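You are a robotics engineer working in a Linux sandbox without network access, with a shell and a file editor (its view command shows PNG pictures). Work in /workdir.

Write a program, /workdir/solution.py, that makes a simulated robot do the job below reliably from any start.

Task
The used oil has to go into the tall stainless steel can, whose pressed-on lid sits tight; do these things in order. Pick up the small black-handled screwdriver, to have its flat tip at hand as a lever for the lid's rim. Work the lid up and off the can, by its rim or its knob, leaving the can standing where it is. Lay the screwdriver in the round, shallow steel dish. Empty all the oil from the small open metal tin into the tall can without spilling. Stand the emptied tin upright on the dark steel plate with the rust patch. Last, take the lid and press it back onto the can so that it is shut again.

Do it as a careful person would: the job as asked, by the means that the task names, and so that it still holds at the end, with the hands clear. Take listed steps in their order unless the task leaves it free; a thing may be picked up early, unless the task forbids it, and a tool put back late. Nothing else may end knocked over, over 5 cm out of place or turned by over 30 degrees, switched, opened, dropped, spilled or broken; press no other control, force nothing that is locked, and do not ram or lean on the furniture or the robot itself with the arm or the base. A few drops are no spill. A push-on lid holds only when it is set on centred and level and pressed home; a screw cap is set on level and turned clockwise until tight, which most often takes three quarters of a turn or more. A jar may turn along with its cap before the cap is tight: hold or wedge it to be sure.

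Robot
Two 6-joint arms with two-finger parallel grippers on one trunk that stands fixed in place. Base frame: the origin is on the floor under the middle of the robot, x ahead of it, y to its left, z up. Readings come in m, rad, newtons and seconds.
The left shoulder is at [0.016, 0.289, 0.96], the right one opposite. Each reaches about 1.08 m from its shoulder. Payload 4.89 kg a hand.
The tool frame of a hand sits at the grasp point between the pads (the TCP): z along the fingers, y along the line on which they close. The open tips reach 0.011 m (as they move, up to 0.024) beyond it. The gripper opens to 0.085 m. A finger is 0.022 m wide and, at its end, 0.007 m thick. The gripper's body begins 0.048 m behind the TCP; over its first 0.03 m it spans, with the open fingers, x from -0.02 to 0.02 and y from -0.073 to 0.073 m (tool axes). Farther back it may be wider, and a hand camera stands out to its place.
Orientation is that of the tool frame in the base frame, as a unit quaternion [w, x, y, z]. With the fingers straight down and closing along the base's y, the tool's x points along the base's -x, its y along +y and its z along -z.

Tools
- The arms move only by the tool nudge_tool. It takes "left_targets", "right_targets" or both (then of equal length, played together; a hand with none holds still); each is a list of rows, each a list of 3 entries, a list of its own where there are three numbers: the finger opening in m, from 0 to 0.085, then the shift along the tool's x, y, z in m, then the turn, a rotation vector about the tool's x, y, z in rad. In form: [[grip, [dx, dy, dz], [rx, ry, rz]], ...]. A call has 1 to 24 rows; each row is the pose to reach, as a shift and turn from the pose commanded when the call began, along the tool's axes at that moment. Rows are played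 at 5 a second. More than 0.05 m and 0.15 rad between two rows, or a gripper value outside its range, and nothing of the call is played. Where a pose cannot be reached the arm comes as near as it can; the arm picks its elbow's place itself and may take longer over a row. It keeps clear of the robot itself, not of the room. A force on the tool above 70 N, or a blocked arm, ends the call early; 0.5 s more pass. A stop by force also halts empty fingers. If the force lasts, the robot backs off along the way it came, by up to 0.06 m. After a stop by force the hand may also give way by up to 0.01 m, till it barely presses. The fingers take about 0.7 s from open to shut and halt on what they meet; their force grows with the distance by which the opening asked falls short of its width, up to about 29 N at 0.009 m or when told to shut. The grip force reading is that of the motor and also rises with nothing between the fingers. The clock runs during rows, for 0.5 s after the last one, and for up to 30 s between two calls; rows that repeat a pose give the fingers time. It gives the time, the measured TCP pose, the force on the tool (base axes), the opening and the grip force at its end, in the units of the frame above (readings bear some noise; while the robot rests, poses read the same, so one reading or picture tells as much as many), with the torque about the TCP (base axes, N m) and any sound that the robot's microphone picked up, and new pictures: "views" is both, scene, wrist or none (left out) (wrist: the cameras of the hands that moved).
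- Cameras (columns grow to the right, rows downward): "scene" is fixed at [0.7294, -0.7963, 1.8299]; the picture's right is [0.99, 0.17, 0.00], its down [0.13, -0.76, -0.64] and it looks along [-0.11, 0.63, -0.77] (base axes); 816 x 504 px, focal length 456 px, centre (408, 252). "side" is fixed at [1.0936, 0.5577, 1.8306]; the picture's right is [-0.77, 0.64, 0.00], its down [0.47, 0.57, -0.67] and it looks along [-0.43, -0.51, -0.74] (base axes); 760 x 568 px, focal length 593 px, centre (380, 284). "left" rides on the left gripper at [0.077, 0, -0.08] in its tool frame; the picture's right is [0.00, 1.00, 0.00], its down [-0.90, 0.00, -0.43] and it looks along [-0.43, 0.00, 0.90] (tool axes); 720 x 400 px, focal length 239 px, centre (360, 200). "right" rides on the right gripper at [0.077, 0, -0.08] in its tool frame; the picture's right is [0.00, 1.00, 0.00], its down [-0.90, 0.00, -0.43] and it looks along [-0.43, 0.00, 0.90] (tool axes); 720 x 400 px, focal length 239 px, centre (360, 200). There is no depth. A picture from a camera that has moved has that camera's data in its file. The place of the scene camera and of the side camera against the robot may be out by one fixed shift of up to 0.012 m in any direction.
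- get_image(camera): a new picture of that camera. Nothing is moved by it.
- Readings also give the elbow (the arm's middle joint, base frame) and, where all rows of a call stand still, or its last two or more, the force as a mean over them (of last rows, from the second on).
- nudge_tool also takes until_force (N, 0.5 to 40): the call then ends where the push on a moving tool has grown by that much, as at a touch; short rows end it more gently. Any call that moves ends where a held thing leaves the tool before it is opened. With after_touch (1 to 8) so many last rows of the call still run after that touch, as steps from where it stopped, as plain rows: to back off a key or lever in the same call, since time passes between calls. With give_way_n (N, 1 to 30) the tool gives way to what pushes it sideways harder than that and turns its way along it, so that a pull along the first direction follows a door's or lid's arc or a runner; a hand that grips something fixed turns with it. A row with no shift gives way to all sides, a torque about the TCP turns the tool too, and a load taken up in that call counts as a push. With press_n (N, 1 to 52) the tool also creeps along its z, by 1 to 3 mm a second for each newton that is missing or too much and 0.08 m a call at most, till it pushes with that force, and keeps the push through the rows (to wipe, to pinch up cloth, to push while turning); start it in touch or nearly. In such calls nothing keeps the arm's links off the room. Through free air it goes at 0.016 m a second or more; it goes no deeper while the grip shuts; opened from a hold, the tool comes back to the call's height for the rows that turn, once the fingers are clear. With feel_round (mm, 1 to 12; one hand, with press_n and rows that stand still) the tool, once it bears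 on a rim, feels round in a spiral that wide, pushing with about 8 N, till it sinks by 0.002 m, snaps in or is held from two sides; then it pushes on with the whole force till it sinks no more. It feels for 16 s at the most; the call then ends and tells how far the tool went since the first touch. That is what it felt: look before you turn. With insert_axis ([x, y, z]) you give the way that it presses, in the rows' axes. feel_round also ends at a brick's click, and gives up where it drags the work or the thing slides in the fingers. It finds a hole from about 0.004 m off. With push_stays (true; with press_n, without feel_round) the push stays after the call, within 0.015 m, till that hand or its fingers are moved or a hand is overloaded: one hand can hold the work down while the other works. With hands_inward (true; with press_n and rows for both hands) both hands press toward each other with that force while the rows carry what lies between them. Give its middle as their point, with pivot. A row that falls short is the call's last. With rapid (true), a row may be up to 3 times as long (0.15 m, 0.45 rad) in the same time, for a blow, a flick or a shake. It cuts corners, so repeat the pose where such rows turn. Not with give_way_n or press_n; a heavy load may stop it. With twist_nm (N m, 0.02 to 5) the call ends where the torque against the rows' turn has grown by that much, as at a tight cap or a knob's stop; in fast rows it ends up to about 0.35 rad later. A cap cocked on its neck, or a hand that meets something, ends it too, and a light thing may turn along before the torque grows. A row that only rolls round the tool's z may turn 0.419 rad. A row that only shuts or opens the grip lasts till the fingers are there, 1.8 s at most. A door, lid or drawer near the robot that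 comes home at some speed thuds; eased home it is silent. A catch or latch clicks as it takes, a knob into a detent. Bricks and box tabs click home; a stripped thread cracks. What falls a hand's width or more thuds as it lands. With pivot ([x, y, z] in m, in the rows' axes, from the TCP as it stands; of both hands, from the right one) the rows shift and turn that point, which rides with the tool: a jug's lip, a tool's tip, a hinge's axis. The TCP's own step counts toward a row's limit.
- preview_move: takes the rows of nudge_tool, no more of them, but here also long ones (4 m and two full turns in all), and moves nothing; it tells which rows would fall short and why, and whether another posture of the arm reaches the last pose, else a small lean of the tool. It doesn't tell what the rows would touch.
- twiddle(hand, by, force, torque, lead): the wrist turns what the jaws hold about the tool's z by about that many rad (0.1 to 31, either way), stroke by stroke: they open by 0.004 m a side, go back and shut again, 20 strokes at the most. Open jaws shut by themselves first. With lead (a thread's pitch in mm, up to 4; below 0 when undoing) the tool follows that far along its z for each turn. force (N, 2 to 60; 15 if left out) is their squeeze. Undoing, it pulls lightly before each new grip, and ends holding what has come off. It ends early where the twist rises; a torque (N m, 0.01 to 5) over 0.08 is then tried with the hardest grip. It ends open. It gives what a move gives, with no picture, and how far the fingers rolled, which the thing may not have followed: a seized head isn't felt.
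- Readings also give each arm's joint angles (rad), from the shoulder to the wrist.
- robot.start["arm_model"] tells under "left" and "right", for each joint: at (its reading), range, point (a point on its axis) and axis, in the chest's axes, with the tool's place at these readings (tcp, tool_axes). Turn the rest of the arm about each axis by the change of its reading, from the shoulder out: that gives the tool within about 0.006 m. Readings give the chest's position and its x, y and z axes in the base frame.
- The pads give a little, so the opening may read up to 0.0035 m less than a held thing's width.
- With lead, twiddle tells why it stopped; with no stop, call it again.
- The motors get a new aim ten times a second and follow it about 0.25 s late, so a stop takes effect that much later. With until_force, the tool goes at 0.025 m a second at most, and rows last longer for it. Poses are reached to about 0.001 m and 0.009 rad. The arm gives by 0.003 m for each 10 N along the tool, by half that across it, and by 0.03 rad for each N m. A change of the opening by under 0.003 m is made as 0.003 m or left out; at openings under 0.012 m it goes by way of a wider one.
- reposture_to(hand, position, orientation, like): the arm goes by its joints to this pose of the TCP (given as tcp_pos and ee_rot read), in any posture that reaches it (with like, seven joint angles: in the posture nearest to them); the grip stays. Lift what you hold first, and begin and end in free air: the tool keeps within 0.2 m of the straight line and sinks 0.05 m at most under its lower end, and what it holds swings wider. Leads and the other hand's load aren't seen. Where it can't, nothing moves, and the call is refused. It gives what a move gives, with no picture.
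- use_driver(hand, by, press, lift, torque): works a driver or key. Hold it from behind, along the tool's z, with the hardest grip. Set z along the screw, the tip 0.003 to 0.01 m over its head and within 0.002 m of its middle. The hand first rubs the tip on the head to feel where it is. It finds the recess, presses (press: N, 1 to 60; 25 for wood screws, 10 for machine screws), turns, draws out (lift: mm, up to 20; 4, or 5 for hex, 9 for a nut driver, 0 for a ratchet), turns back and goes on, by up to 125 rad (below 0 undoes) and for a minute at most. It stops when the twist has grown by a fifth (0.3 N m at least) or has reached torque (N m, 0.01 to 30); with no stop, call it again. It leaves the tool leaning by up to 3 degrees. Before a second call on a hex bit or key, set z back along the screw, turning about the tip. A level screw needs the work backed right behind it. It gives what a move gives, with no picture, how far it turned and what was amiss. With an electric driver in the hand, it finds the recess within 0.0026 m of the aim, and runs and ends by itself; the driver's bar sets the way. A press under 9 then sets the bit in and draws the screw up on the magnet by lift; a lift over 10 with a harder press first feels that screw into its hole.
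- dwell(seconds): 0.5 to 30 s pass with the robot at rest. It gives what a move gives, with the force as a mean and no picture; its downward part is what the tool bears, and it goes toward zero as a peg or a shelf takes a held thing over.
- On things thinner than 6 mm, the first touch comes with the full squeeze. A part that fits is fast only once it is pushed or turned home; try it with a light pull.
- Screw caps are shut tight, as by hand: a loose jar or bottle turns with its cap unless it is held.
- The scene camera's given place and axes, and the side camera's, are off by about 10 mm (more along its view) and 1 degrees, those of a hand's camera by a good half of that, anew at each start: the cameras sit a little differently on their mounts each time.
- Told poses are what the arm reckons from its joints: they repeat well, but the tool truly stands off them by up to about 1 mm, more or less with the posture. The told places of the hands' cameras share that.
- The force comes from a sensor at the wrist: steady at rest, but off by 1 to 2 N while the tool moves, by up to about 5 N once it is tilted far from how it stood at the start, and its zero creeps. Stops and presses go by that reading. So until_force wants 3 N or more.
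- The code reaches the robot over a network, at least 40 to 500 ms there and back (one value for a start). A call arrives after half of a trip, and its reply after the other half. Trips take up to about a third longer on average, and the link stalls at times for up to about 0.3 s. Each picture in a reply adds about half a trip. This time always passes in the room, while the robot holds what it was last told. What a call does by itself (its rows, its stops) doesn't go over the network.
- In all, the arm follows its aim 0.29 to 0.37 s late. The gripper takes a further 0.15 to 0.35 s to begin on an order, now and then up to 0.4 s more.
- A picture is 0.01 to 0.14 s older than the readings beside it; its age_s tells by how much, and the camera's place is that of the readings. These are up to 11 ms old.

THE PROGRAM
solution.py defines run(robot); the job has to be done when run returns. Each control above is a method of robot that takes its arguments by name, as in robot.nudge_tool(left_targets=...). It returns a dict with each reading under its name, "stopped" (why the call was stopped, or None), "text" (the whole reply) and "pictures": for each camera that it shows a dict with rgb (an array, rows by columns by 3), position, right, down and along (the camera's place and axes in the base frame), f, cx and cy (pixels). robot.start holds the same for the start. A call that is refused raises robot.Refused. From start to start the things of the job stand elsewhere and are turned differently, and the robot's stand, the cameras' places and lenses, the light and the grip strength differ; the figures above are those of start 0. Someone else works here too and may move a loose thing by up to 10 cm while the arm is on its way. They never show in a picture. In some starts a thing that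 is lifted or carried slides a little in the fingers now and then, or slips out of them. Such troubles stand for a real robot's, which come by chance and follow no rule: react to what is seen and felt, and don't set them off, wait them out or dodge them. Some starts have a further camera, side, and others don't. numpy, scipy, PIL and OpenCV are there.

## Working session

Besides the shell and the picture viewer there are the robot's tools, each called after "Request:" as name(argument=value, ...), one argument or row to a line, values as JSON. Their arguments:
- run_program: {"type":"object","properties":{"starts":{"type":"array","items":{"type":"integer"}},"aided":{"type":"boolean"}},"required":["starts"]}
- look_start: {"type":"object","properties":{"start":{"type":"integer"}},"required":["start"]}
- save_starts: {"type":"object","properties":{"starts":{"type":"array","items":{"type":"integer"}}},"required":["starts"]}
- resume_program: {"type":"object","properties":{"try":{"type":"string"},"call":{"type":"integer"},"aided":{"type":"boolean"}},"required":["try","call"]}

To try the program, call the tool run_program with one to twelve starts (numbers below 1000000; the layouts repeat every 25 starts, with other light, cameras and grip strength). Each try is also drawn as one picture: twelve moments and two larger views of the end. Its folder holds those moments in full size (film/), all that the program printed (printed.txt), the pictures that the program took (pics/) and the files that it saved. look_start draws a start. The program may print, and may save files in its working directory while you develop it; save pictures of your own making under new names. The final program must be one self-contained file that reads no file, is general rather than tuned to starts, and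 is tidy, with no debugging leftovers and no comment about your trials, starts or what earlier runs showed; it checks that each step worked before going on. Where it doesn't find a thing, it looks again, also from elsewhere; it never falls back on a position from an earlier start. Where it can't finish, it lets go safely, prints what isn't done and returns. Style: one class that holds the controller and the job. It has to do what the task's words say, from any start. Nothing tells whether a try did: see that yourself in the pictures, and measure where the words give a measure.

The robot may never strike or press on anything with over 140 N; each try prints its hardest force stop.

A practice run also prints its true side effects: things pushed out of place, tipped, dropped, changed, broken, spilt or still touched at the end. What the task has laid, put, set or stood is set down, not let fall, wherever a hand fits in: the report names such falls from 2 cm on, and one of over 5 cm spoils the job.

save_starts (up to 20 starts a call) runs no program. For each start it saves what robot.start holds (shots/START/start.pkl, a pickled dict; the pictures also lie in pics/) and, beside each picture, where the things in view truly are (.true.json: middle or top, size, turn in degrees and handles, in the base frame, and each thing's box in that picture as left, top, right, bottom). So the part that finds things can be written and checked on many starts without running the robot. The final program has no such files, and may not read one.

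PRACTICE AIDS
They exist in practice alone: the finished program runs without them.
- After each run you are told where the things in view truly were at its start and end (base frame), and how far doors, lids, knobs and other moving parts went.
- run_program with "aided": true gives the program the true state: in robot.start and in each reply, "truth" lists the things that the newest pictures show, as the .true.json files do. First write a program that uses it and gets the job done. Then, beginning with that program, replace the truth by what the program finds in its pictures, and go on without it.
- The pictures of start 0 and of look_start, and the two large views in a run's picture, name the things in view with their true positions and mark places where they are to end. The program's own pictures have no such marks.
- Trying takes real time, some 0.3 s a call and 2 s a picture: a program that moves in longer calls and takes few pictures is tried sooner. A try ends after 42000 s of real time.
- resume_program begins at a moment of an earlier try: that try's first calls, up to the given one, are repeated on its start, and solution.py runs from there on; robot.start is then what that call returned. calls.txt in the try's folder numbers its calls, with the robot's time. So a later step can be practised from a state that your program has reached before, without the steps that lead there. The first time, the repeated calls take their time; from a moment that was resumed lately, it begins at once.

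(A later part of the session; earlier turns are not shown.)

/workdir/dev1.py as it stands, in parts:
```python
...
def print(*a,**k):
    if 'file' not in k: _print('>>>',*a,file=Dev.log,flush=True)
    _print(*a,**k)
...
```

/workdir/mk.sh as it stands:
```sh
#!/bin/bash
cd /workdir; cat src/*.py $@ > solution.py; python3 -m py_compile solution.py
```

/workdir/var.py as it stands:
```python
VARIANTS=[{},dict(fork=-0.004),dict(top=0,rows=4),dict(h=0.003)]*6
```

Request:
run_program(
  starts=[136,61],
  aided=true,
)

```text
start 136: the program ran to its end; ended at 1357 s after 736 calls; force stops 1, the hardest at 70 N; side effects: small driver is still touched; picture: runs/071_start136/film.png
truly, at the start (base frame, m): small screwdriver middle [0.701, -0.187, 0.886], turned -60.0 degrees; stainless rag can middle [0.736, -0.017, 0.971], turned 35.0 degrees; steel parts dish middle [0.744, -0.345, 0.901], turned 11.0 degrees; open oil tin middle [0.696, 0.154, 0.901], turned 155.0 degrees; rusty steel plate middle [0.749, 0.507, 0.885], turned -95.0 degrees; rag can lid middle [0.736, -0.017, 1.064], turned 35.0 degrees
truly, at the end (base frame, m): small screwdriver middle [0.836, -0.156, 1.031], turned 120.0 degrees; stainless rag can middle [0.759, -0.022, 0.971], turned 41.0 degrees; steel parts dish middle [0.744, -0.345, 0.901], turned 11.0 degrees; open oil tin middle [0.696, 0.154, 0.901], turned 155.0 degrees; rusty steel plate middle [0.749, 0.507, 0.885], turned -95.0 degrees; rag can lid middle [0.759, -0.022, 1.065], turned 36.0 degrees; coarse buffing disc middle [0.945, -0.175, 0.885], turned -90.0 degrees; medium buffing disc middle [0.922, -0.285, 0.885], turned -90.0 degrees; rough steel block middle [0.93, -0.01, 0.895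], turned -90.0 degrees; fine buffing disc middle [0.972, -0.325, 0.885], turned -90.0 degrees; tarnished copper bar middle [1.045, -0.188, 0.888], turned -33.0 degrees; tarnished brass block middle [1.045, -0.265, 0.89], turned -128.0 degrees; tarnished steel bar middle [1.015, -0.43, 0.889], turned -82.0 degrees; bright steel plate middle [0.925, 0.325, 0.886], turned -101.0 degrees; plastic rinsing cup middle [1.105, 0.07, 0.918], turned -90.0 degrees; safety goggles middle [1.225, -0.23, 0.917], turned -114.0 degrees
truly, parts that move: vice jaw slides from -36 (shut) to 70 (open) mm: -0.4 at the start, -0.4 to -0.4 on the way, -0.4 at the end; vice handle turns from 0 (shut) to 360 (open) degrees: -39.4 at the start, -39.4 to -39.4 on the way, -39.4 at the end; vice tommy bar slides from 0 (shut) to 132 (open) mm: -0 at the start, -0 to -0 on the way, -0 at the end

start 61: the program ran to its end; ended at 1010 s after 612 calls; force stops 0; side effects: rag can was pushed out of place; small driver is still touched; picture: runs/071_start61/film.png
truly, at the start (base frame, m): small screwdriver middle [0.701, -0.187, 0.886], turned -60.0 degrees; stainless rag can middle [0.736, -0.017, 0.971], turned 35.0 degrees; steel parts dish middle [0.744, -0.345, 0.901], turned 11.0 degrees; open oil tin middle [0.696, 0.154, 0.901], turned 155.0 degrees; rusty steel plate middle [0.749, 0.507, 0.885], turned -95.0 degrees; rag can lid middle [0.736, -0.017, 1.064], turned 35.0 degrees
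truly, at the end (base frame, m): small screwdriver middle [0.801, -0.484, 1.083], turned 0.0 degrees; stainless rag can middle [0.792, -0.072, 0.971], turned 43.0 degrees; steel parts dish middle [0.744, -0.345, 0.901], turned 11.0 degrees; open oil tin middle [0.696, 0.154, 0.901], turned 155.0 degrees; rusty steel plate middle [0.749, 0.507, 0.885], turned -95.0 degrees; rag can lid middle [0.792, -0.072, 1.065], turned 43.0 degrees; chalk jar lid middle [0.893, -0.679, 0.933], turned -90.0 degrees; chalk dust jar middle [0.893, -0.679, 0.909], turned -90.0 degrees; tarnished steel bar middle [1.015, -0.43, 0.889], turned -82.0 degrees; aluminium workpiece middle [0.58, -0.715, 1.023], turned -90.0 degrees; medium buffing disc middle [0.922, -0.285, 0.885], turned -90.0 degrees; fine buffing disc middle [0.972, -0.325, 0.885], turned -90.0 degrees; vice jaw middle [0.568, -0.713, 0.955], slid to -0.0004 (shut -0.036, open 0.07); lamp lower arm middle [1.074, -0.7, 1.142], turned to -0.0 degrees (shut -10.0, open 14.0); black lamp cord middle [1.073, -0.735, 1.077]; hardwood riser block middle [1.12, -0.42, 0.914], turned -95.0 degrees
truly, parts that move: vice jaw slides from -36 (shut) to 70 (open) mm: -0.4 at the start, -0.4 to -0.4 on the way, -0.4 at the end; vice tommy bar slides from 0 (shut) to 132 (open) mm: -0 at the start, -0 to -0 on the way, -0 at the end; vice handle turns from 0 (shut) to 360 (open) degrees: -39.4 at the start, -39.4 to -39.4 on the way, -39.4 at the end; lamp lower arm turns from -10 (shut) to 14 (open) degrees: -0 at the start, -0 to -0 on the way, -0 at the end
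```

```bash
cd /workdir && for d in runs/071*; do echo $d; grep -h '>>>' $d/log.txt | sed 's/ relax/ x/g; s/ lift//g; s/>>> //' | cut -c1-190; done
```

```text
runs/071_start136
86.7 ERR the fingers missed the screwdr {}  35.0
166.3 ok {'fork': -0.004} L1 r3 pop top 0/2/1 x 5/7/1 36.0
217.2 ok {'top': 0, 'rows': 4} L1 r3 pop 0/2/1 x 5/7/1 38.0
272.7 ok {'h': 0.003} L1 r3 pop top 0/2/2 x 5/8/2 38.0
328.9 ok {} L1 r3 pop top 1/2/2 x 5/7/2 39.0
385.4 ok {'fork': -0.004} L1 r3 pop top 0/2/1 x 5/7/1 39.0
473.9 ok {'top': 0, 'rows': 4} L1 r3 pop 0/1/1 x snap 0/6/6 L2 r3 r11 0/2/2 x 0/3/2 L3 r3 r11 pop 0/3/2 x 5/8/2 40.0
528.2 ok {'h': 0.003} L1 r3 pop top 0/3/2 x 5/8/2 40.0
582.5 ok {} L1 r3 pop top 0/2/1 x 5/7/1 41.0
639.1 ok {'fork': -0.004} L1 r3 pop top 0/2/1 x 5/7/1 41.0
691.7 ok {'top': 0, 'rows': 4} L1 r3 pop 0/1/1 x 6/6/1 41.0
745.8 ok {'h': 0.003} L1 r3 pop top 1/2/1 x 5/8/2 42.0
801.7 ok {} L1 r3 pop top 0/2/1 x 4/7/2 42.0
858.0 ok {'fork': -0.004} L1 r3 pop top 0/1/1 x 5/7/1 42.0
909.0 ok {'top': 0, 'rows': 4} L1 r3 pop 0/1/1 x 5/6/1 43.0
934.1 ERR stopped in row 2 (left hand):  {'h': 0.003} snap 43.0
975.6 ok {} L1 r3 pop top 0/2/1 x 5/7/1 42.0
1031.0 ok {'fork': -0.004} L1 r3 pop top 1/2/1 x 5/7/2 42.0
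1083.6 ok {'top': 0, 'rows': 4} L1 r3 pop 0/1/1 x 5/7/1 42.0
1138.2 ok {'h': 0.003} L1 r3 pop top 0/3/2 x 5/8/2 41.0
1193.8 ok {} L1 r3 pop top 0/2/1 x 5/7/1 41.0
1251.1 ok {'fork': -0.004} L1 r3 pop top 1/2/1 x 5/7/2 40.0
1302.7 ok {'top': 0, 'rows': 4} L1 r3 pop 0/2/1 x 6/7/1 41.0
1357.0 ok {'h': 0.003} L1 r3 pop top 0/3/2 x 5/8/2 41.0
runs/071_start61
112.5 ok {} L1 r3 pop top 0/1/1 x 5/6/1 37.0
162.2 ok {'fork': -0.004} L1 r3 pop top 0/1/1 x 5/7/1 39.0
208.6 ok {'top': 0, 'rows': 4} L1 r3 pop 1/1/0 x 5/6/1 40.0
257.6 ok {'h': 0.003} L1 r3 pop top 0/2/2 x 5/7/2 42.0
325.3 ok {} L1 r3 r11 0/1/1 x 0/2/1 L2 r3 r11 pop top 1/2/1 x 4/7/2 42.0
377.9 ok {'fork': -0.004} L1 r3 pop top 1/1/0 x 5/6/1 44.0
424.4 ok {'top': 0, 'rows': 4} L1 r3 pop 0/1/0 x 5/6/0 45.0
473.2 ok {'h': 0.003} L1 r3 pop top 1/2/1 x 5/7/2 46.0
522.0 ok {} L1 r3 pop top 0/2/1 x 5/7/2 45.0
572.2 ok {'fork': -0.004} L1 r3 pop top 0/1/1 x 5/7/1 44.0
636.3 ok {'top': 0, 'rows': 4} L1 r3 r11 0/1/1 x 0/2/1 L2 r3 r11 pop 1/2/1 x 5/7/2 44.0
685.2 ok {'h': 0.003} L1 r3 pop top 1/2/1 x 5/7/2 43.0
734.9 ok {} L1 r3 pop top 0/2/1 x 5/7/1 44.0
785.4 ok {'fork': -0.004} L1 r3 pop top 0/2/1 x 5/7/1 45.0
832.0 ok {'top': 0, 'rows': 4} L1 r3 pop 0/1/0 x 6/6/0 45.0
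882.0 ok {'h': 0.003} L1 r3 pop top 0/3/2 x 5/8/2 44.0
931.4 ok {} L1 r3 pop top 0/2/1 x 5/7/1 43.0
981.8 ok {'fork': -0.004} L1 r3 pop top 1/2/1 x 5/7/2 43.0
993.2 ERR the left hand cannot reach [ 0 {'top': 0, 'rows': 4}  43.0
996.5 ERR the left hand cannot reach [ 0 {'h': 0.003}  43.0
1000.0 ERR the left hand cannot reach [ 0 {}  43.0
1003.2 ERR the left hand cannot reach [ 0 {'fork': -0.004}  43.0
1006.7 ERR the left hand cannot reach [ 0 {'top': 0, 'rows': 4}  43.0
1010.0 ERR the left hand cannot reach [ 0 {'h': 0.003}  43.0
```

```bash
cd /workdir && python3 - <<'E'
import re
for d in ('runs/071_start61','runs/071_start136'):
    rows=[];ev=''
    for l in open(d+'/log.txt'):
        if 'lever rim' in l:
            rows.append([l.split()[3],re.search(r'tool \[(.*?)\]',l)[1]]); k=0; ev=''
        elif ' r u ' in l:
            k+=1; rows[-1].append(l)
        elif 'heard' in l and rows: rows[-1].insert(2,l.split('heard: ')[1][:-3]+str(len([x for x in rows[-1] if ' r u ' in x])+1))
    print(d)
    for r in rows:
        P=[x for x in r if ' r u ' in x]
        if len(P)<8: continue
        off=len(P)-9 if len(P)>9 else 0
        sq=[x for x in P if float(re.findall(r'F +(-?[\d.]+)',x)[0])<-10]
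        f=lambda x:[float(a) for a in re.findall(r'-?\d+\.\d',x)]
        a,b=f(sq[0]),f(sq[-1])
        print(r[0],'drv',r[1],'| bz %.1f v %.1f F %.0f %.1f>%.1f | lu %.1f lv %.1f lz %.1f Fv %.1f Fz %.1f>%.1f'%(a[3],a[2],a[6],a[8],b[8],a[9],a[10],a[11],a[15],a[16],b[16]),[x for x in r[2:] if ' r u ' not in x and len(x)<8 and not x.endswith(('10','11'))])
E
```

```text
runs/071_start61
1.0414 drv -7.  -0.6 19.  | bz 1041.8 v -1.0 F -18 -2.6>-0.5 | lu 48.8 lv -0.3 lz 1032.0 Fv 0.5 Fz 2.3>2.6 ['pop4']
1.0414 drv -7.5 -0.7 19.4 | bz 1042.1 v -0.4 F -18 -1.9>-2.5 | lu 48.4 lv -0.7 lz 1027.7 Fv 1.0 Fz 2.7>3.1 ['pop5']
1.0414 drv -6.  -0.8 19.3 | bz 1041.9 v -0.8 F -18 -3.8>-3.8 | lu 48.5 lv -0.7 lz 1032.0 Fv 0.5 Fz 3.4>3.3 ['snap9', 'pop4']
1.0416 drv -6.7  0.3 19.4 | bz 1043.8 v -0.7 F -18 -2.9>-1.3 | lu 48.4 lv -1.2 lz 1031.9 Fv 1.4 Fz 0.2>2.6 ['pop4']
1.0408 drv -6.4 -0.7 19.2 | bz 1041.8 v -0.2 F -19 -3.3>-3.5 | lu 48.1 lv -0.6 lz 1032.2 Fv 0.7 Fz 2.4>2.3 []
1.0408 drv -6.1 -0.5 18.7 | bz 1042.5 v -0.4 F -20 -3.9>-2.3 | lu 47.6 lv -1.1 lz 1031.9 Fv 1.4 Fz 2.1>2.0 ['pop5']
1.0415 drv -5.5  0.4 18.9 | bz 1042.0 v -0.8 F -18 -2.3>-2.1 | lu 48.0 lv -1.5 lz 1027.9 Fv 1.3 Fz 2.6>2.2 ['pop5']
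1.0416 drv -5.4 -0.2 18.9 | bz 1041.7 v -0.3 F -18 -3.7>-2.7 | lu 48.1 lv -1.5 lz 1032.1 Fv 0.7 Fz 2.2>1.8 ['snap9', 'pop4']
1.0414 drv -5.2 -0.6 19.2 | bz 1043.8 v -0.2 F -18 -2.0>-2.0 | lu 48.0 lv -1.7 lz 1031.7 Fv 0.9 Fz 1.0>0.8 ['pop4']
1.0415 drv -4.6 -0.  18.5 | bz 1042.4 v -0.6 F -17 -1.8>-2.0 | lu 47.6 lv -0.3 lz 1031.6 Fv 0.7 Fz 0.5>0.6 ['pop4']
1.0409 drv -4.3 -0.3 19.6 | bz 1041.5 v -0.4 F -17 -1.6>-1.9 | lu 47.6 lv -0.3 lz 1027.8 Fv 0.8 Fz 3.7>3.9 ['pop5']
1.0411 drv -4.2 -0.2 18.5 | bz 1041.4 v -0.4 F -18 -2.4>-2.7 | lu 47.8 lv -0.7 lz 1032.2 Fv 1.4 Fz 2.7>3.1 []
1.0411 drv -3.5 -0.3 18.5 | bz 1043.5 v -1.0 F -19 -2.6>-2.9 | lu 47.1 lv -1.3 lz 1032.1 Fv 1.7 Fz 2.2>2.4 ['pop5']
1.0414 drv -3.5  0.  19.6 | bz 1043.1 v -1.3 F -18 -2.4>-2.8 | lu 46.9 lv -1.1 lz 1032.0 Fv 0.3 Fz 1.9>1.8 ['pop4']
1.0414 drv -2.9 -0.1 19.  | bz 1042.2 v -0.8 F -18 -2.3>-3.0 | lu 47.3 lv -0.6 lz 1031.8 Fv 0.6 Fz 1.5>1.6 ['pop4']
1.0414 drv -3.  -0.7 19.  | bz 1042.1 v 0.2 F -17 -2.3>-3.4 | lu 47.3 lv -0.9 lz 1028.1 Fv 0.7 Fz 2.3>2.6 ['pop5']
1.0417 drv -2.7 -0.7 19.  | bz 1041.6 v -0.8 F -17 -2.4>-2.6 | lu 46.8 lv -0.3 lz 1032.4 Fv 2.8 Fz 2.8>4.7 ['snap9', 'pop4']
1.0415 drv -2.9 -0.7 19.4 | bz 1043.7 v 0.2 F -18 -2.4>-3.8 | lu 46.5 lv -0.8 lz 1031.9 Fv 2.1 Fz 2.1>2.6 ['pop4']
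1.041 drv -2.9 -0.8 19.1 | bz 1042.0 v -1.1 F -18 -3.5>-2.2 | lu 46.4 lv -0.3 lz 1031.8 Fv 2.0 Fz 2.3>2.6 ['pop4']
1.0416 drv -2.5 -0.2 19.1 | bz 1042.7 v -0.7 F -18 -1.7>-3.7 | lu 46.9 lv -1.2 lz 1028.0 Fv 0.4 Fz 2.6>2.7 ['pop5']
runs/071_start136
1.0421 drv  9.1 -1.2 17.9 | bz 1043.3 v -0.4 F -18 -3.1>-2.6 | lu 50.3 lv -0.5 lz 1027.6 Fv 2.0 Fz 2.5>2.5 ['pop5']
1.0422 drv  8.2 -1.1 18.4 | bz 1043.6 v -1.2 F -17 -2.5>-1.8 | lu 49.5 lv -1.0 lz 1031.9 Fv 2.0 Fz 0.3>0.2 ['snap9', 'pop4']
1.0422 drv  8.3 -0.9 18.9 | bz 1044.5 v -1.3 F -18 -1.0>-1.2 | lu 50.1 lv -0.9 lz 1031.6 Fv -0.1 Fz 0.4>0.6 ['pop4']
1.0426 drv  8.8 -1.4 19.1 | bz 1043.8 v -1.3 F -18 -3.4>-2.5 | lu 49.7 lv -0.5 lz 1032.1 Fv 1.7 Fz 2.5>2.8 ['pop4']
1.0425 drv  8.6 -0.3 19.1 | bz 1043.2 v -1.2 F -17 -2.9>-1.4 | lu 49.7 lv -1.2 lz 1027.9 Fv 1.4 Fz 2.9>2.7 ['pop5']
1.0424 drv  8.4 -0.9 18.8 | bz 1042.7 v -0.7 F -17 -4.5>-4.5 | lu 49.2 lv -1.1 lz 1031.7 Fv 1.3 Fz 2.4>2.4 ['snap5', 'pop4']
1.0424 drv  8.7 -1.3 19.2 | bz 1044.9 v -1.5 F -18 -2.8>-2.6 | lu 48.8 lv -2.4 lz 1031.9 Fv 0.8 Fz 2.4>3.0 []
1.0424 drv  7.8 -0.7 19.  | bz 1046.2 v -1.4 F -21 -3.2>-2.4 | lu 48.7 lv -3.7 lz 1031.8 Fv 2.1 Fz 4.6>4.5 ['pop5']
1.0418 drv  8.5 -0.9 18.2 | bz 1044.1 v -1.3 F -18 -1.7>-1.5 | lu 49.2 lv -0.7 lz 1031.4 Fv 1.9 Fz 3.0>3.2 ['pop4']
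1.042 drv  8.6 -0.4 18.8 | bz 1042.5 v -0.5 F -18 -2.1>-1.0 | lu 49.0 lv -0.9 lz 1032.2 Fv 1.5 Fz 5.2>4.9 ['pop4']
1.0418 drv  8.2 -1.4 18.1 | bz 1042.7 v -0.5 F -18 -4.3>-3.2 | lu 49.8 lv -0.5 lz 1027.7 Fv 0.1 Fz 3.2>3.8 ['pop5']
1.0423 drv  7.2 -0.6 18.7 | bz 1042.6 v -0.7 F -18 -3.6>-3.2 | lu 48.5 lv -0.9 lz 1032.0 Fv 1.0 Fz 3.2>3.5 ['snap9', 'pop4']
1.0422 drv  7.1 -1.5 19.1 | bz 1044.1 v -1.3 F -17 -3.3>-3.3 | lu 48.6 lv -1.1 lz 1031.9 Fv 1.1 Fz 4.0>4.1 ['pop4']
1.0425 drv  7.4 -1.3 19.1 | bz 1043.0 v -0.2 F -18 -1.7>-2.5 | lu 49.5 lv -0.7 lz 1031.4 Fv 0.2 Fz 1.3>0.6 ['pop4']
1.0422 drv  7.1 -1.  19.5 | bz 1042.4 v -1.1 F -18 -0.5>-1.1 | lu 48.8 lv -1.0 lz 1028.2 Fv 1.9 Fz 2.4>2.8 ['pop5']
1.0422 drv  7.6 -1.2 19.  | bz 1042.4 v -0.5 F -18 -2.0>-1.7 | lu 48.8 lv -1.5 lz 1031.9 Fv 1.2 Fz 0.6>1.9 ['snap9', 'pop4']
1.0425 drv  7.6 -1.  19.3 | bz 1043.1 v -0.1 F -19 -2.6>-2.1 | lu 49.3 lv -0.1 lz 1032.3 Fv 0.2 Fz 2.6>2.5 ['pop4']
1.0424 drv  7.  -0.8 19.  | bz 1043.7 v -0.3 F -18 -1.1>-1.2 | lu 48.9 lv -0.6 lz 1028.0 Fv 1.5 Fz 2.3>2.5 ['pop5']
1.0423 drv  7.1 -1.  19.  | bz 1043.4 v -1.2 F -18 -3.2>-2.6 | lu 48.9 lv -1.1 lz 1031.5 Fv 1.4 Fz 2.8>2.3 ['snap9', 'pop4']
1.0426 drv  7.4 -1.4 19.1 | bz 1044.9 v -0.4 F -18 -2.1>-2.5 | lu 49.3 lv -1.2 lz 1031.7 Fv 0.1 Fz 0.8>0.8 ['pop4']
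1.0426 drv  7.4 -0.7 19.8 | bz 1043.5 v -0.6 F -17 -2.0>-1.4 | lu 48.9 lv -0.7 lz 1031.8 Fv 1.3 Fz 2.2>2.0 ['pop4']
1.0427 drv  7.  -0.9 19.1 | bz 1044.0 v -0.7 F -17 -1.5>-1.1 | lu 49.1 lv -0.7 lz 1027.6 Fv -0.0 Fz 2.8>2.7 ['pop5']
1.0425 drv  6.1 -1.2 19.6 | bz 1043.6 v -0.8 F -19 -2.9>-2.3 | lu 48.9 lv -1.0 lz 1031.4 Fv 1.8 Fz 0.9>0.5 ['snap9', 'pop4']
1.0424 drv  4.1 -0.9 18.8 | bz 1044.8 v -1.5 F -18 -2.7>-3.8 | lu 48.3 lv -1.2 lz 1032.0 Fv 1.8 Fz 1.9>2.0 ['pop4']
```

```bash
cd /workdir && python3 - <<'E'
import glob
for f in sorted(glob.glob('runs/0[3-6]*/log.txt')):
    if f[5:8]<'035' or f[5:8]>'064': continue
    k=None
    for l in open(f):
        if ' lever 1' in l: k=0; ev=[]
        elif k is not None and ' r u ' in l:
            k+=1
            if k==9:
                if ev!=[('pop',4)]: print(f[5:-8],ev,end='; ')
                k=None
        elif k is not None and 'heard' in l: ev.append((l.split('heard: ')[1][:-3],k+1))
E
echo "VARIANTS=[{},dict(fork=-0.004,h=0.0025,sq=0.008)]*8" > var.py; ./mk.sh dev1.py var.py dev8.py
```

```text
035_start14 [('pop', 5)]; 035_start15 [('pop', 5)]; 035_start19 [('pop', 5)]; 035_start20 [('pop', 5), ('snap', 6)]; 035_start20 []; 035_start21 [('pop', 5)]; 035_start23 [('pop', 5), ('snap', 6)]; 035_start23 [('pop', 5)]; 039_start19 [('pop', 4), ('snap', 6)]; 040_start24 [('pop', 5)]; 040_start44 [('pop', 3)]; 045_start61 [('pop', 4), ('snap', 6)]; 053_start116 [('pop', 4), ('snap', 5)]; 
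```

Request:
run_program(
  starts=[19,116,24],
  aided=true,
)

```text
start 19: the program ran to its end; ended at 872 s after 540 calls; force stops 0; side effects: small driver is still touched; picture: runs/072_start19/film.png
truly, at the start (base frame, m): small screwdriver middle [0.701, -0.125, 0.886], turned -35.0 degrees; stainless rag can middle [0.751, 0.034, 0.971], turned 83.0 degrees; steel parts dish middle [0.776, -0.362, 0.901], turned 78.0 degrees; open oil tin middle [0.817, 0.271, 0.901], turned -15.0 degrees; rusty steel plate middle [0.731, 0.574, 0.885], turned 77.0 degrees; rag can lid middle [0.751, 0.034, 1.064], turned 83.0 degrees
truly, at the end (base frame, m): small screwdriver middle [0.864, -0.13, 1.032], turned 121.0 degrees; stainless rag can middle [0.786, 0.006, 0.971], turned 89.0 degrees; steel parts dish middle [0.776, -0.362, 0.901], turned 78.0 degrees; open oil tin middle [0.817, 0.271, 0.901], turned -15.0 degrees; rusty steel plate middle [0.731, 0.574, 0.885], turned 77.0 degrees; rag can lid middle [0.786, 0.006, 1.065], turned 89.0 degrees; coarse buffing disc middle [0.945, -0.175, 0.885], turned -90.0 degrees; rough steel block middle [0.93, -0.01, 0.895], turned -90.0 degrees; medium buffing disc middle [0.922, -0.285, 0.885], turned -90.0 degrees; tarnished copper bar middle [1.045, -0.188, 0.888], turned -33.0 degrees; fine buffing disc middle [0.972, -0.325, 0.885], turned -90.0 degrees; tarnished brass block middle [1.045, -0.265, 0.89], turned -128.0 degrees; bright steel plate middle [0.925, 0.325, 0.886], turned -101.0 degrees; plastic rinsing cup middle [1.105, 0.07, 0.918], turned -90.0 degrees; tarnished steel bar middle [1.015, -0.43, 0.889], turned -82.0 degrees; safety goggles middle [1.225,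 -0.23, 0.917], turned -114.0 degrees
truly, parts that move: vice jaw slides from -36 (shut) to 70 (open) mm: -0.4 at the start, -0.4 to -0.4 on the way, -0.4 at the end; vice handle turns from 0 (shut) to 360 (open) degrees: -39.4 at the start, -39.4 to -39.4 on the way, -39.4 at the end; vice tommy bar slides from 0 (shut) to 132 (open) mm: -0 at the start, -0 to -0 on the way, -0 at the end

start 116: the program ran to its end; ended at 774 s after 501 calls; force stops 0; side effects: rag can was pushed out of place; small driver is still touched; picture: runs/072_start116/film.png
truly, at the start (base frame, m): small screwdriver middle [0.684, -0.093, 0.886], turned 40.0 degrees; stainless rag can middle [0.72, 0.07, 0.971], turned 97.0 degrees; steel parts dish middle [0.728, -0.388, 0.901], turned -32.0 degrees; open oil tin middle [0.587, 0.318, 0.901], turned 152.0 degrees; rusty steel plate middle [0.609, 0.523, 0.885], turned 51.0 degrees; rag can lid middle [0.72, 0.07, 1.064], turned 97.0 degrees
truly, at the end (base frame, m): small screwdriver middle [0.844, -0.105, 1.03], turned 121.0 degrees; stainless rag can middle [0.767, 0.029, 0.971], turned 111.0 degrees; steel parts dish middle [0.728, -0.388, 0.901], turned -32.0 degrees; open oil tin middle [0.587, 0.318, 0.901], turned 152.0 degrees; rusty steel plate middle [0.609, 0.523, 0.885], turned 51.0 degrees; rag can lid middle [0.767, 0.029, 1.065], turned 112.0 degrees; rough steel block middle [0.88, -0.06, 0.895], turned -90.0 degrees; coarse buffing disc middle [0.895, -0.225, 0.885], turned -90.0 degrees; tarnished copper bar middle [0.995, -0.238, 0.888], turned -33.0 degrees; bright steel plate middle [0.875, 0.275, 0.886], turned -101.0 degrees; medium buffing disc middle [0.872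, -0.335, 0.885], turned -90.0 degrees; plastic rinsing cup middle [1.055, 0.02, 0.918], turned -90.0 degrees; tarnished brass block middle [0.995, -0.315, 0.89], turned -128.0 degrees; fine buffing disc middle [0.922, -0.375, 0.885], turned -90.0 degrees; oil brush middle [1.005, 0.2, 0.886], turned -107.0 degrees; safety goggles middle [1.175, -0.28, 0.917], turned -114.0 degrees
truly, parts that move: vice jaw slides from -36 (shut) to 70 (open) mm: -0.4 at the start, -0.4 to -0.4 on the way, -0.4 at the end; lamp lower arm turns from -10 (shut) to 14 (open) degrees: -0 at the start, -0 to -0 on the way, -0 at the end

start 24: the program ran to its end; ended at 881 s after 609 calls; force stops 0; side effects: small driver is still touched; picture: runs/072_start24/film.png
truly, at the start (base frame, m): small screwdriver middle [0.648, -0.086, 0.886], turned 116.0 degrees; stainless rag can middle [0.804, 0.091, 0.971], turned 78.0 degrees; steel parts dish middle [0.62, -0.516, 0.901], turned 86.0 degrees; open oil tin middle [0.602, 0.088, 0.901], turned 156.0 degrees; rusty steel plate middle [0.604, 0.451, 0.885], turned 57.0 degrees; rag can lid middle [0.804, 0.091, 1.064], turned 78.0 degrees
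truly, at the end (base frame, m): small screwdriver middle [0.912, -0.05, 1.034], turned 118.0 degrees; stainless rag can middle [0.837, 0.085, 0.971], turned 87.0 degrees; steel parts dish middle [0.62, -0.516, 0.901], turned 86.0 degrees; open oil tin middle [0.602, 0.088, 0.901], turned 156.0 degrees; rusty steel plate middle [0.604, 0.451, 0.885], turned 57.0 degrees; rag can lid middle [0.837, 0.085, 1.065], turned 83.0 degrees; rough steel block middle [0.88, -0.06, 0.895], turned -90.0 degrees; bright steel plate middle [0.875, 0.275, 0.886], turned -101.0 degrees; plastic rinsing cup middle [1.055, 0.02, 0.918], turned -90.0 degrees; coarse buffing disc middle [0.895, -0.225, 0.885], turned -90.0 degrees; tarnished copper bar middle [0.995, -0.238, 0.888], turned -33.0 degrees; oil brush middle [1.005, 0.2, 0.886], turned -107.0 degrees; tarnished brass block middle [0.995, -0.315, 0.89], turned -128.0 degrees; medium buffing disc middle [0.872, -0.335, 0.885], turned -90.0 degrees; ear defenders middle [1.195, -0.085, 0.921], turned 10.0 degrees; wire brush middle [1.085, 0.288, 0.894], turned -99.0 degrees
truly, parts that move: lamp lower arm turns from -10 (shut) to 14 (open) degrees: -0 at the start, -0 to -0 on the way, -0 at the end; vice jaw slides from -36 (shut) to 70 (open) mm: -0.4 at the start, -0.4 to -0.4 on the way, -0.4 at the end
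```

```bash
cd /workdir && for d in runs/072*; do echo $d; grep -h '>>>' $d/log.txt | sed "s/ relax/ x/g; s/ lift//g; s/>>> //; s/{'fork.*}/B/; s/{}/A/" | cut -d' ' -f2- | sort -k2,2 -s | cut -c1-150; grep -o "drv in tool [^]]*" $d/log.txt | awk '{print $4,$5}' | sed -n '1p;$p' | tr '\n' ' '; done
```

```text
runs/072_start116
ok A L1 r3 pop top 0/2/1 x 5/7/1 100.0
ok A L1 r3 pop top 2/1/0 x 5/7/1 107.0
ok A L1 r3 pop top 0/2/1 x snap 0/7/7 L2 r3 pop top 2/1/1 x 5/8/2 110.0
ok A L1 r3 pop top 0/1/1 x 5/7/1 111.0
ok A L1 r3 pop top 0/2/1 x 5/7/1 111.0
ok A L1 r3 pop top 1/1/0 x 5/7/1 113.0
ok A L1 r3 pop top 0/2/1 x 6/7/1 112.0
ok B L1 r3 pop top 1/2/1 x snap 0/7/7 L2 r3 pop top 1/2/2 x 5/8/2 105.0
ok B L1 r3 pop top 1/2/1 x 5/7/2 109.0
ok B L1 r3 pop top 1/2/1 x 5/7/2 110.0
ok B L1 r3 pop top 0/3/2 x 5/7/2 111.0
ok B L1 r3 pop top 0/3/2 x 5/8/2 112.0
ok B L1 r3 pop top 0/3/2 x 5/8/2 113.0
ok B L1 r3 pop top 0/3/2 x 5/8/2 111.0
ERR the fingers missed the screwdr A  97.0
ERR the screwdriver slipped out of B thud 97.0
[-7.1 -0.4 [-0.7 -0.9 runs/072_start19
ok A L1 r3 pop top 0/2/1 x 5/7/1 85.0
ok A L1 r3 pop top 0/2/1 x 6/7/0 86.0
ok A L1 r3 pop top 0/2/1 x 5/6/2 87.0
ok A L1 r3 pop top 0/2/1 x 4/7/2 88.0
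ok A L1 r3 pop top 0/2/1 x 5/7/1 88.0
ok A L1 r3 pop top 0/2/1 x 5/7/1 89.0
ok A L1 r3 pop top 0/2/1 x 5/7/1 89.0
ok A L1 r3 pop top 1/2/1 x 4/7/2 89.0
ok B L1 r3 pop top 0/2/2 x 4/7/2 84.0
ok B L1 r3 pop top 0/3/2 x 3/7/3 86.0
ok B L1 r3 pop top 0/3/2 x 5/7/2 87.0
ok B L1 r3 pop top 1/2/1 x snap 0/7/7 L2 r3 r11 pop top 2/3/2 x 4/8/3 89.0
ok B L1 r3 pop top 0/3/2 x 4/8/3 89.0
ok B L1 r3 pop top 1/2/1 x 6/7/1 89.0
ok B L1 r3 pop top 0/3/2 x snap 0/7/7 L2 r3 pop top 1/3/3 x 4/9/4 89.0
ok B L1 r3 pop top 0/3/2 x 5/8/2 89.0
[-7.8 -0.1 [-0.1 -1. runs/072_start24
ok A L1 r3 r11 0/1/1 x 0/1/1 L2 r3 pop top 1/2/1 x snap 0/7/7 L3 r3 pop top 2/2/2 x 5/8/2 78.0
ok A L1 r3 pop top 0/2/1 x 5/6/1 82.0
ok A L1 r3 pop top 0/2/1 x 5/7/1 83.0
ok A L1 r3 pop top 0/2/1 x 4/7/2 85.0
ok A L1 r3 pop top 1/2/1 x 5/7/1 86.0
ok A L1 r3 pop top 0/2/1 x 5/6/1 88.0
FAIL A L1 r3 pop top 0/2/1 x snap 0/7/6 L2 r3 r11 0/2/1 x 1/2/1 L3 r3 r11 0/3/2 x 1/3/2 88.0
FAIL A L1 r3 r11 1/2/1 x 1/2/1 L2 r3 r11 0/3/2 x 0/3/2 L3 r3 r11 0/4/3 x 0/4/3 87.0
ok B L1 r3 pop top 0/2/2 x 5/7/1 80.0
ok B L1 r3 pop top 0/3/2 x 5/7/2 83.0
ok B L1 r3 pop top 1/2/1 x 5/7/2 84.0
ok B L1 r3 pop top 0/3/2 x 5/8/2 86.0
ok B L1 r3 pop top 1/2/1 x 5/7/1 87.0
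ok B L1 r3 pop top 0/3/2 x 5/7/3 88.0
FAIL B L1 r3 r11 0/3/2 x 0/3/2 L2 r3 r11 0/4/3 x 0/4/3 L3 r3 r11 1/5/3 x 0/5/4 88.0
FAIL B L1 r3 r11 0/3/2 x 0/3/2 L2 r3 r11 0/4/3 x 0/4/3 L3 r3 r11 1/4/3 x 1/5/3 87.0
[-8.3 0.1 [-6.8 0.5 
```

```bash
cd /workdir; grep -n '>>>' runs/072_start24/log.txt | tail -6 | cut -c1-40; python3 - <<'E'
L=open('runs/072_start24/log.txt').read().split('\n')
idx=[i for i,l in enumerate(L) if '>>>' in l]
for l in L[idx[-5]:idx[-3]]:
    if 'Fz' not in l: print(l[:140])
E
```

```text
198:573.6 >>> ok {} L1 r3 pop top 0/2/1 
214:618.7 >>> ok {'fork': -0.004, 'h': 0
250:694.3 >>> FAIL {} L1 r3 pop top 0/2/
283:756.9 >>> FAIL {'fork': -0.004, 'h':
315:818.6 >>> FAIL {} L1 r3 r11 1/2/1 re
348:881.1 >>> FAIL {'fork': -0.004, 'h':
618.7 >>> ok {'fork': -0.004, 'h': 0.0025, 'sq': 0.008} L1 r3 pop top 0/3/2 relax lift 5/7/3 88.0
631.0     ['heard: snap']
639.2 see 23 lid [0.8235 0.0865 1.042 ] 0.0 score 0.46 err [-0.5  0.5] 
647.7 lever rim 1.0417 drv in tool [-7.6  0.5 18.9] 119.0 65 [1.021, 1.044] tip [-48.5   0.   18.5]
649.5 r u -58.3 v -0.2 z 1035.8 e  0.0  0.0 F   0.4   0.2   0.0 | l u  50.6 v -0.2 z 1032.4 e  0.0  0.0 F   1.6   0.5  -0.2 | gap 12.7
650.9 r u -58.5 v -0.3 z 1042.0 e -0.1 -0.8 F   0.1   0.9  -3.5 | l u  50.6 v -0.2 z 1032.4 e -0.1  0.0 F   1.2  -0.2  -0.1 | gap 12.7
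652.4 r u -59.6 v -1.0 z 1042.3 e -8.0 -0.4 F -15.4   0.2  -3.8 | l u  49.0 v -0.7 z 1032.1 e  5.3  2.1 F  17.1   0.9   3.1 | gap 12.7
652.4     ['heard: pop']
653.9 r u -59.5 v -0.5 z 1042.4 e -7.9 -0.5 F -15.8  -0.2  -2.9 | l u  49.0 v -0.6 z 1032.0 e  5.4  2.0 F  17.1   0.8   2.4 | gap 12.7
655.4 r u -59.3 v -0.8 z 1042.8 e -7.5  0.2 F -17.0  -0.1  -2.2 | l u  49.2 v -0.7 z 1032.1 e  5.6  2.1 F  17.9   1.2   2.7 | gap 12.7
655.4     ['heard: snap']
658.2 r u -58.8 v  0.3 z 1048.1 e -0.2 -0.1 F   0.7  -0.2  -3.1 | l u  50.2 v -0.3 z 1032.4 e -0.1  0.4 F   0.6   0.3   0.1 | gap 12.7
659.5 r u -59.0 v -0.4 z 1052.3 e -0.3 -0.8 F   0.7  -0.2  -3.1 | l u  50.2 v -0.5 z 1032.3 e -0.0  0.3 F   0.8   0.2   0.0 | gap 12.7
662.0 r u -59.1 v -0.3 z 1036.1 e -0.1  0.4 F   0.5   0.1   0.4 | l u  50.5 v -0.5 z 1032.3 e  0.3  0.3 F   1.2   0.2  -0.3 | gap 12.7
663.0 r u -66.0 v -0.4 z 1035.5 e -0.0 -0.2 F   0.6   0.1  -0.4 | l u  56.8 v -0.1 z 1032.4 e -0.4  0.4 F   0.2  -0.0  -0.4 | gap 12.7
663.0 lever rim 1.0417 drv in tool [-7.5  0.1 18.2] 119.0 65 [1.02, 1.043] tip [-48.5   0.   18.5]
664.8 r u -59.0 v -0.5 z 1035.6 e  0.0  0.0 F  -0.4  -0.1   0.4 | l u  49.8 v -0.6 z 1032.6 e  0.0  0.0 F   1.0   0.2  -0.1 | gap 12.7
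666.1 r u -59.5 v -0.7 z 1043.6 e -0.5 -1.0 F  -0.7   0.0  -2.8 | l u  49.7 v -0.6 z 1032.7 e -0.1  0.1 F   0.8   0.4   0.2 | gap 12.7
667.6 r u -60.1 v -1.5 z 1043.6 e -8.4 -0.5 F -17.6   0.1  -3.4 | l u  48.3 v -1.1 z 1031.9 e  6.1  1.9 F  18.6   1.8   5.7 | gap 12.7
669.1 r u -60.2 v -1.1 z 1043.2 e -8.5 -0.7 F -18.1  -0.6  -3.7 | l u  47.9 v -1.2 z 1031.8 e  5.8  1.8 F  19.2   0.9   5.2 | gap 12.7
670.6 r u -59.8 v -1.3 z 1043.4 e -8.0 -0.4 F -18.7  -0.3  -3.4 | l u  48.1 v -1.3 z 1031.9 e  6.0  1.9 F  19.9   1.4   5.7 | gap 12.7
673.4 r u -59.4 v -0.6 z 1044.0 e -0.1 -0.5 F  -0.8   0.4  -2.4 | l u  49.2 v -0.7 z 1031.7 e  0.2 -0.3 F   1.1  -0.3   0.5 | gap 12.7
674.8 r u -59.6 v -0.8 z 1044.2 e -0.3 -0.3 F  -0.8   0.4  -2.5 | l u  49.2 v -0.7 z 1031.7 e  0.1 -0.3 F   0.6   0.2  -0.5 | gap 12.7
677.2 r u -59.7 v -0.5 z 1035.8 e -0.1  0.1 F  -0.7   0.3   0.6 | l u  49.3 v -0.7 z 1031.9 e  0.2 -0.1 F   1.4   0.1  -0.1 | gap 12.7
678.1 r u -66.8 v -0.4 z 1035.3 e -0.3 -0.3 F  -0.0  -0.4   0.5 | l u  55.5 v -0.4 z 1031.8 e -0.6 -0.2 F   0.6   0.0  -0.1 | gap 12.7
678.1 lever rim 1.0417 drv in tool [-7.  -0.2 18.2] 119.0 64 [1.02, 1.043] tip [-48.5   0.   18.5]
679.8 r u -59.8 v -0.7 z 1035.8 e  0.0  0.0 F  -0.1   0.4   0.3 | l u  48.7 v -1.2 z 1031.7 e  0.0  0.0 F   0.5   0.1   0.2 | gap 12.7
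681.1 r u -60.4 v -0.5 z 1044.9 e -0.6 -1.1 F  -0.4   0.5  -3.5 | l u  48.7 v -1.2 z 1031.8 e  0.0  0.1 F   0.4  -0.0   0.7 | gap 12.7
682.6 r u -61.2 v -1.1 z 1045.6 e -9.4 -0.2 F -19.2  -0.3  -3.2 | l u  47.0 v -1.7 z 1031.3 e  6.7  1.3 F  19.3   1.7   3.7 | gap 12.7
684.2 r u -60.5 v -1.2 z 1045.4 e -8.7 -0.5 F -19.7   0.1  -2.6 | l u  47.3 v -1.8 z 1031.3 e  7.0  1.3 F  20.1   1.7   3.4 | gap 12.7
685.7 r u -61.0 v -1.7 z 1045.6 e -9.0  0.1 F -19.2  -0.1  -2.6 | l u  47.2 v -1.9 z 1031.4 e  6.9  1.4 F  19.2   1.2   3.9 | gap 12.7
688.5 r u -60.6 v -1.0 z 1046.4 e -0.2  0.2 F  -0.9   0.7  -2.1 | l u  48.3 v -1.5 z 1031.6 e  0.1 -0.4 F  -0.3  -0.2   0.8 | gap 12.7
689.8 r u -60.9 v -1.0 z 1046.1 e -0.5 -0.0 F  -1.0   0.5  -1.4 | l u  48.3 v -1.5 z 1031.6 e  0.1 -0.4 F  -0.3   0.1   0.3 | gap 12.7
692.2 r u -61.0 v -0.7 z 1036.0 e -0.1  0.2 F  -0.1   0.9  -0.2 | l u  48.6 v -1.6 z 1031.6 e  0.4 -0.4 F   0.6   0.1   0.1 | gap 12.7
693.1 r u -67.9 v -0.6 z 1035.8 e  0.0  0.0 F  -0.1   0.4  -0.2 | l u  55.0 v -1.1 z 1031.5 e -0.2 -0.5 F  -0.5  -0.1   0.6 | gap 12.7
694.3 >>> FAIL {} L1 r3 pop top 0/2/1 relax snap lift 0/7/6 L2 r3 r11 0/2/1 relax lift 1/2/1 L3 r3 r11 0/3/2 relax lift 1/3/2 88.0
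700.8 see 24 lid [0.826  0.0858 1.042 ] 0.0 score 0.42 err [-1.   0.8] 
709.5 lever rim 1.0434 drv in tool [-7.3 -0.  18.6] 118.0 65 [1.023, 1.046] tip [-48.5   0.   18.5]
710.5 r u -67.4 v  0.2 z 1038.1 e -0.4  0.5 F  -0.2  -0.1  -0.1 | l u  59.3 v  0.7 z 1028.5 e  0.3  0.5 F   0.3   0.1   0.5 | gap 12.7
712.2 r u -58.7 v -0.3 z 1037.8 e  0.0  0.0 F  -0.2   0.0  -0.2 | l u  49.8 v -0.2 z 1028.2 e  0.0  0.0 F   0.7   0.2  -0.2 | gap 12.7
713.6 r u -58.8 v -0.3 z 1044.9 e -0.1 -1.1 F   0.3   0.4  -3.5 | l u  50.6 v  0.6 z 1028.3 e  0.9  0.1 F   0.3   0.1   0.0 | gap 12.7
715.2 r u -59.6 v -0.8 z 1045.5 e -8.6 -0.3 F -16.9  -0.3  -1.8 | l u  48.3 v -0.7 z 1027.9 e  6.6  1.9 F  17.7   1.4   3.2 | gap 12.7
716.7 r u -59.7 v -1.3 z 1045.5 e -8.6 -0.3 F -17.6   0.6  -1.4 | l u  48.0 v -0.9 z 1027.9 e  6.2  1.9 F  18.7   1.0   2.7 | gap 12.7
718.2 r u -59.4 v -1.2 z 1045.4 e -8.3 -0.3 F -18.4   0.6  -1.8 | l u  48.2 v -1.0 z 1027.9 e  6.4  1.9 F  19.8   0.6   3.3 | gap 12.7
721.0 r u -58.5 v -0.6 z 1046.0 e  0.4 -0.1 F  -1.2   0.1  -1.3 | l u  49.7 v -0.6 z 1028.2 e  0.5  0.2 F   0.7   0.5  -0.3 | gap 12.7
722.3 r u -58.9 v -0.5 z 1045.7 e -0.0 -0.4 F  -0.9   0.3  -0.7 | l u  49.6 v -0.6 z 1028.3 e  0.4  0.3 F   0.3   0.6   0.1 | gap 12.7
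724.8 r u -59.0 v -0.1 z 1037.3 e  0.0 -0.2 F  -0.4   0.3   0.3 | l u  49.8 v -0.5 z 1028.3 e  0.6  0.3 F   1.4   0.0  -0.1 | gap 12.7
725.7 r u -65.5 v -0.2 z 1037.0 e  0.5 -0.7 F   0.5  -0.2   0.0 | l u  56.5 v -0.1 z 1028.3 e  0.3  0.3 F  -0.2   0.2  -0.6 | gap 12.7
725.7 lever rim 1.0434 drv in tool [-6.9  0.4 18.1] 118.0 65 [1.021, 1.044] tip [-48.5   0.   18.5]
727.4 r u -59.6 v -0.5 z 1037.4 e  0.0  0.0 F  -1.4   0.2   0.2 | l u  49.4 v -0.9 z 1028.0 e  0.0  0.0 F   0.5   0.1   0.6 | gap 12.7
728.7 r u -59.3 v -0.3 z 1046.7 e  0.1 -0.7 F   0.2   0.3  -3.3 | l u  49.5 v -0.8 z 1028.0 e  0.1  0.0 F   0.8   0.1   0.3 | gap 12.7
730.2 r u -60.0 v -1.3 z 1047.1 e -8.8  0.0 F -19.2   0.1  -1.9 | l u  47.7 v -1.4 z 1027.8 e  7.0  1.8 F  20.1   1.7   3.5 | gap 12.7
731.7 r u -59.4 v -1.3 z 1047.1 e -8.1 -0.1 F -19.5  -0.3  -2.6 | l u  47.9 v -1.4 z 1027.9 e  7.2  1.9 F  21.6   1.8   3.9 | gap 12.7
733.3 r u -59.6 v -1.5 z 1047.4 e -8.1  0.4 F -19.8  -0.1  -1.9 | l u  48.0 v -1.5 z 1027.9 e  7.3  1.9 F  21.8   1.8   3.7 | gap 12.7
736.1 r u -59.0 v -0.9 z 1047.9 e -0.0  0.4 F  -1.4   0.8  -1.8 | l u  49.2 v -1.3 z 1027.8 e  0.2 -0.2 F   1.4   0.7   1.1 | gap 12.7
737.5 r u -59.2 v -0.8 z 1047.7 e -0.2  0.2 F  -1.5   0.6  -1.0 | l u  49.1 v -1.2 z 1027.8 e  0.1 -0.2 F   0.9   0.5   0.9 | gap 12.7
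739.9 r u -58.8 v  0.1 z 1037.5 e  0.4  0.1 F  -1.3   0.4   0.4 | l u  49.6 v -1.2 z 1027.7 e  0.6 -0.3 F   2.8   1.0  -0.4 | gap 12.7
740.8 r u -65.3 v -0.3 z 1037.3 e  0.9 -0.1 F   0.0   0.0  -0.2 | l u  56.2 v -0.3 z 1028.4 e  0.2  0.4 F  -0.3   0.1   0.2 | gap 12.7
740.8 lever rim 1.0434 drv in tool [-7.5  0.8 18.6] 118.0 65 [1.022, 1.045] tip [-48.5   0.   18.5]
742.5 r u -59.4 v -0.5 z 1037.4 e  0.0  0.0 F  -0.8   0.2   0.2 | l u  49.2 v -1.3 z 1028.2 e  0.0  0.0 F   1.5  -0.3   0.7 | gap 12.7
743.8 r u -59.2 v -0.9 z 1047.4 e  0.2 -1.2 F   0.1   0.4  -2.9 | l u  49.2 v -1.2 z 1028.2 e -0.0  0.0 F   1.2   0.0   0.6 | gap 12.7
745.3 r u -60.3 v -1.5 z 1048.0 e -9.9 -0.4 F -20.6  -0.6  -2.3 | l u  47.5 v -1.9 z 1027.9 e  7.7  1.9 F  23.2   1.4   3.7 | gap 12.7
746.8 r u -59.9 v -1.1 z 1048.2 e -9.5 -0.5 F -20.8  -0.7  -2.1 | l u  47.4 v -1.8 z 1027.9 e  7.5  1.9 F  22.9   1.8   3.5 | gap 12.7
748.3 r u -59.8 v -1.2 z 1048.5 e -9.2  0.1 F -21.1  -0.7  -1.7 | l u  47.6 v -1.9 z 1028.0 e  7.7  2.0 F  23.2   1.8   2.9 | gap 12.7
751.2 r u -59.2 v -0.6 z 1049.0 e -0.0  0.0 F  -1.4   0.4  -1.6 | l u  48.9 v -1.4 z 1027.9 e  0.3 -0.1 F   1.4   0.1   0.7 | gap 12.7
752.5 r u -59.3 v -0.6 z 1049.0 e -0.1 -0.1 F  -1.7   0.3  -0.8 | l u  48.9 v -1.4 z 1027.9 e  0.3 -0.1 F   1.2   0.2   0.5 | gap 12.7
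754.9 r u -59.5 v -0.4 z 1037.2 e -0.3 -0.2 F  -1.2   0.1   0.4 | l u  49.2 v -1.6 z 1027.9 e  0.7 -0.1 F   2.7  -0.3  -0.1 | gap 12.7
755.8 r u -65.6 v -0.3 z 1036.9 e  0.6 -0.5 F   0.1  -0.1   0.3 | l u  55.8 v -1.1 z 1028.1 e  0.3  0.1 F   0.4  -0.3   0.5 | gap 12.7
```

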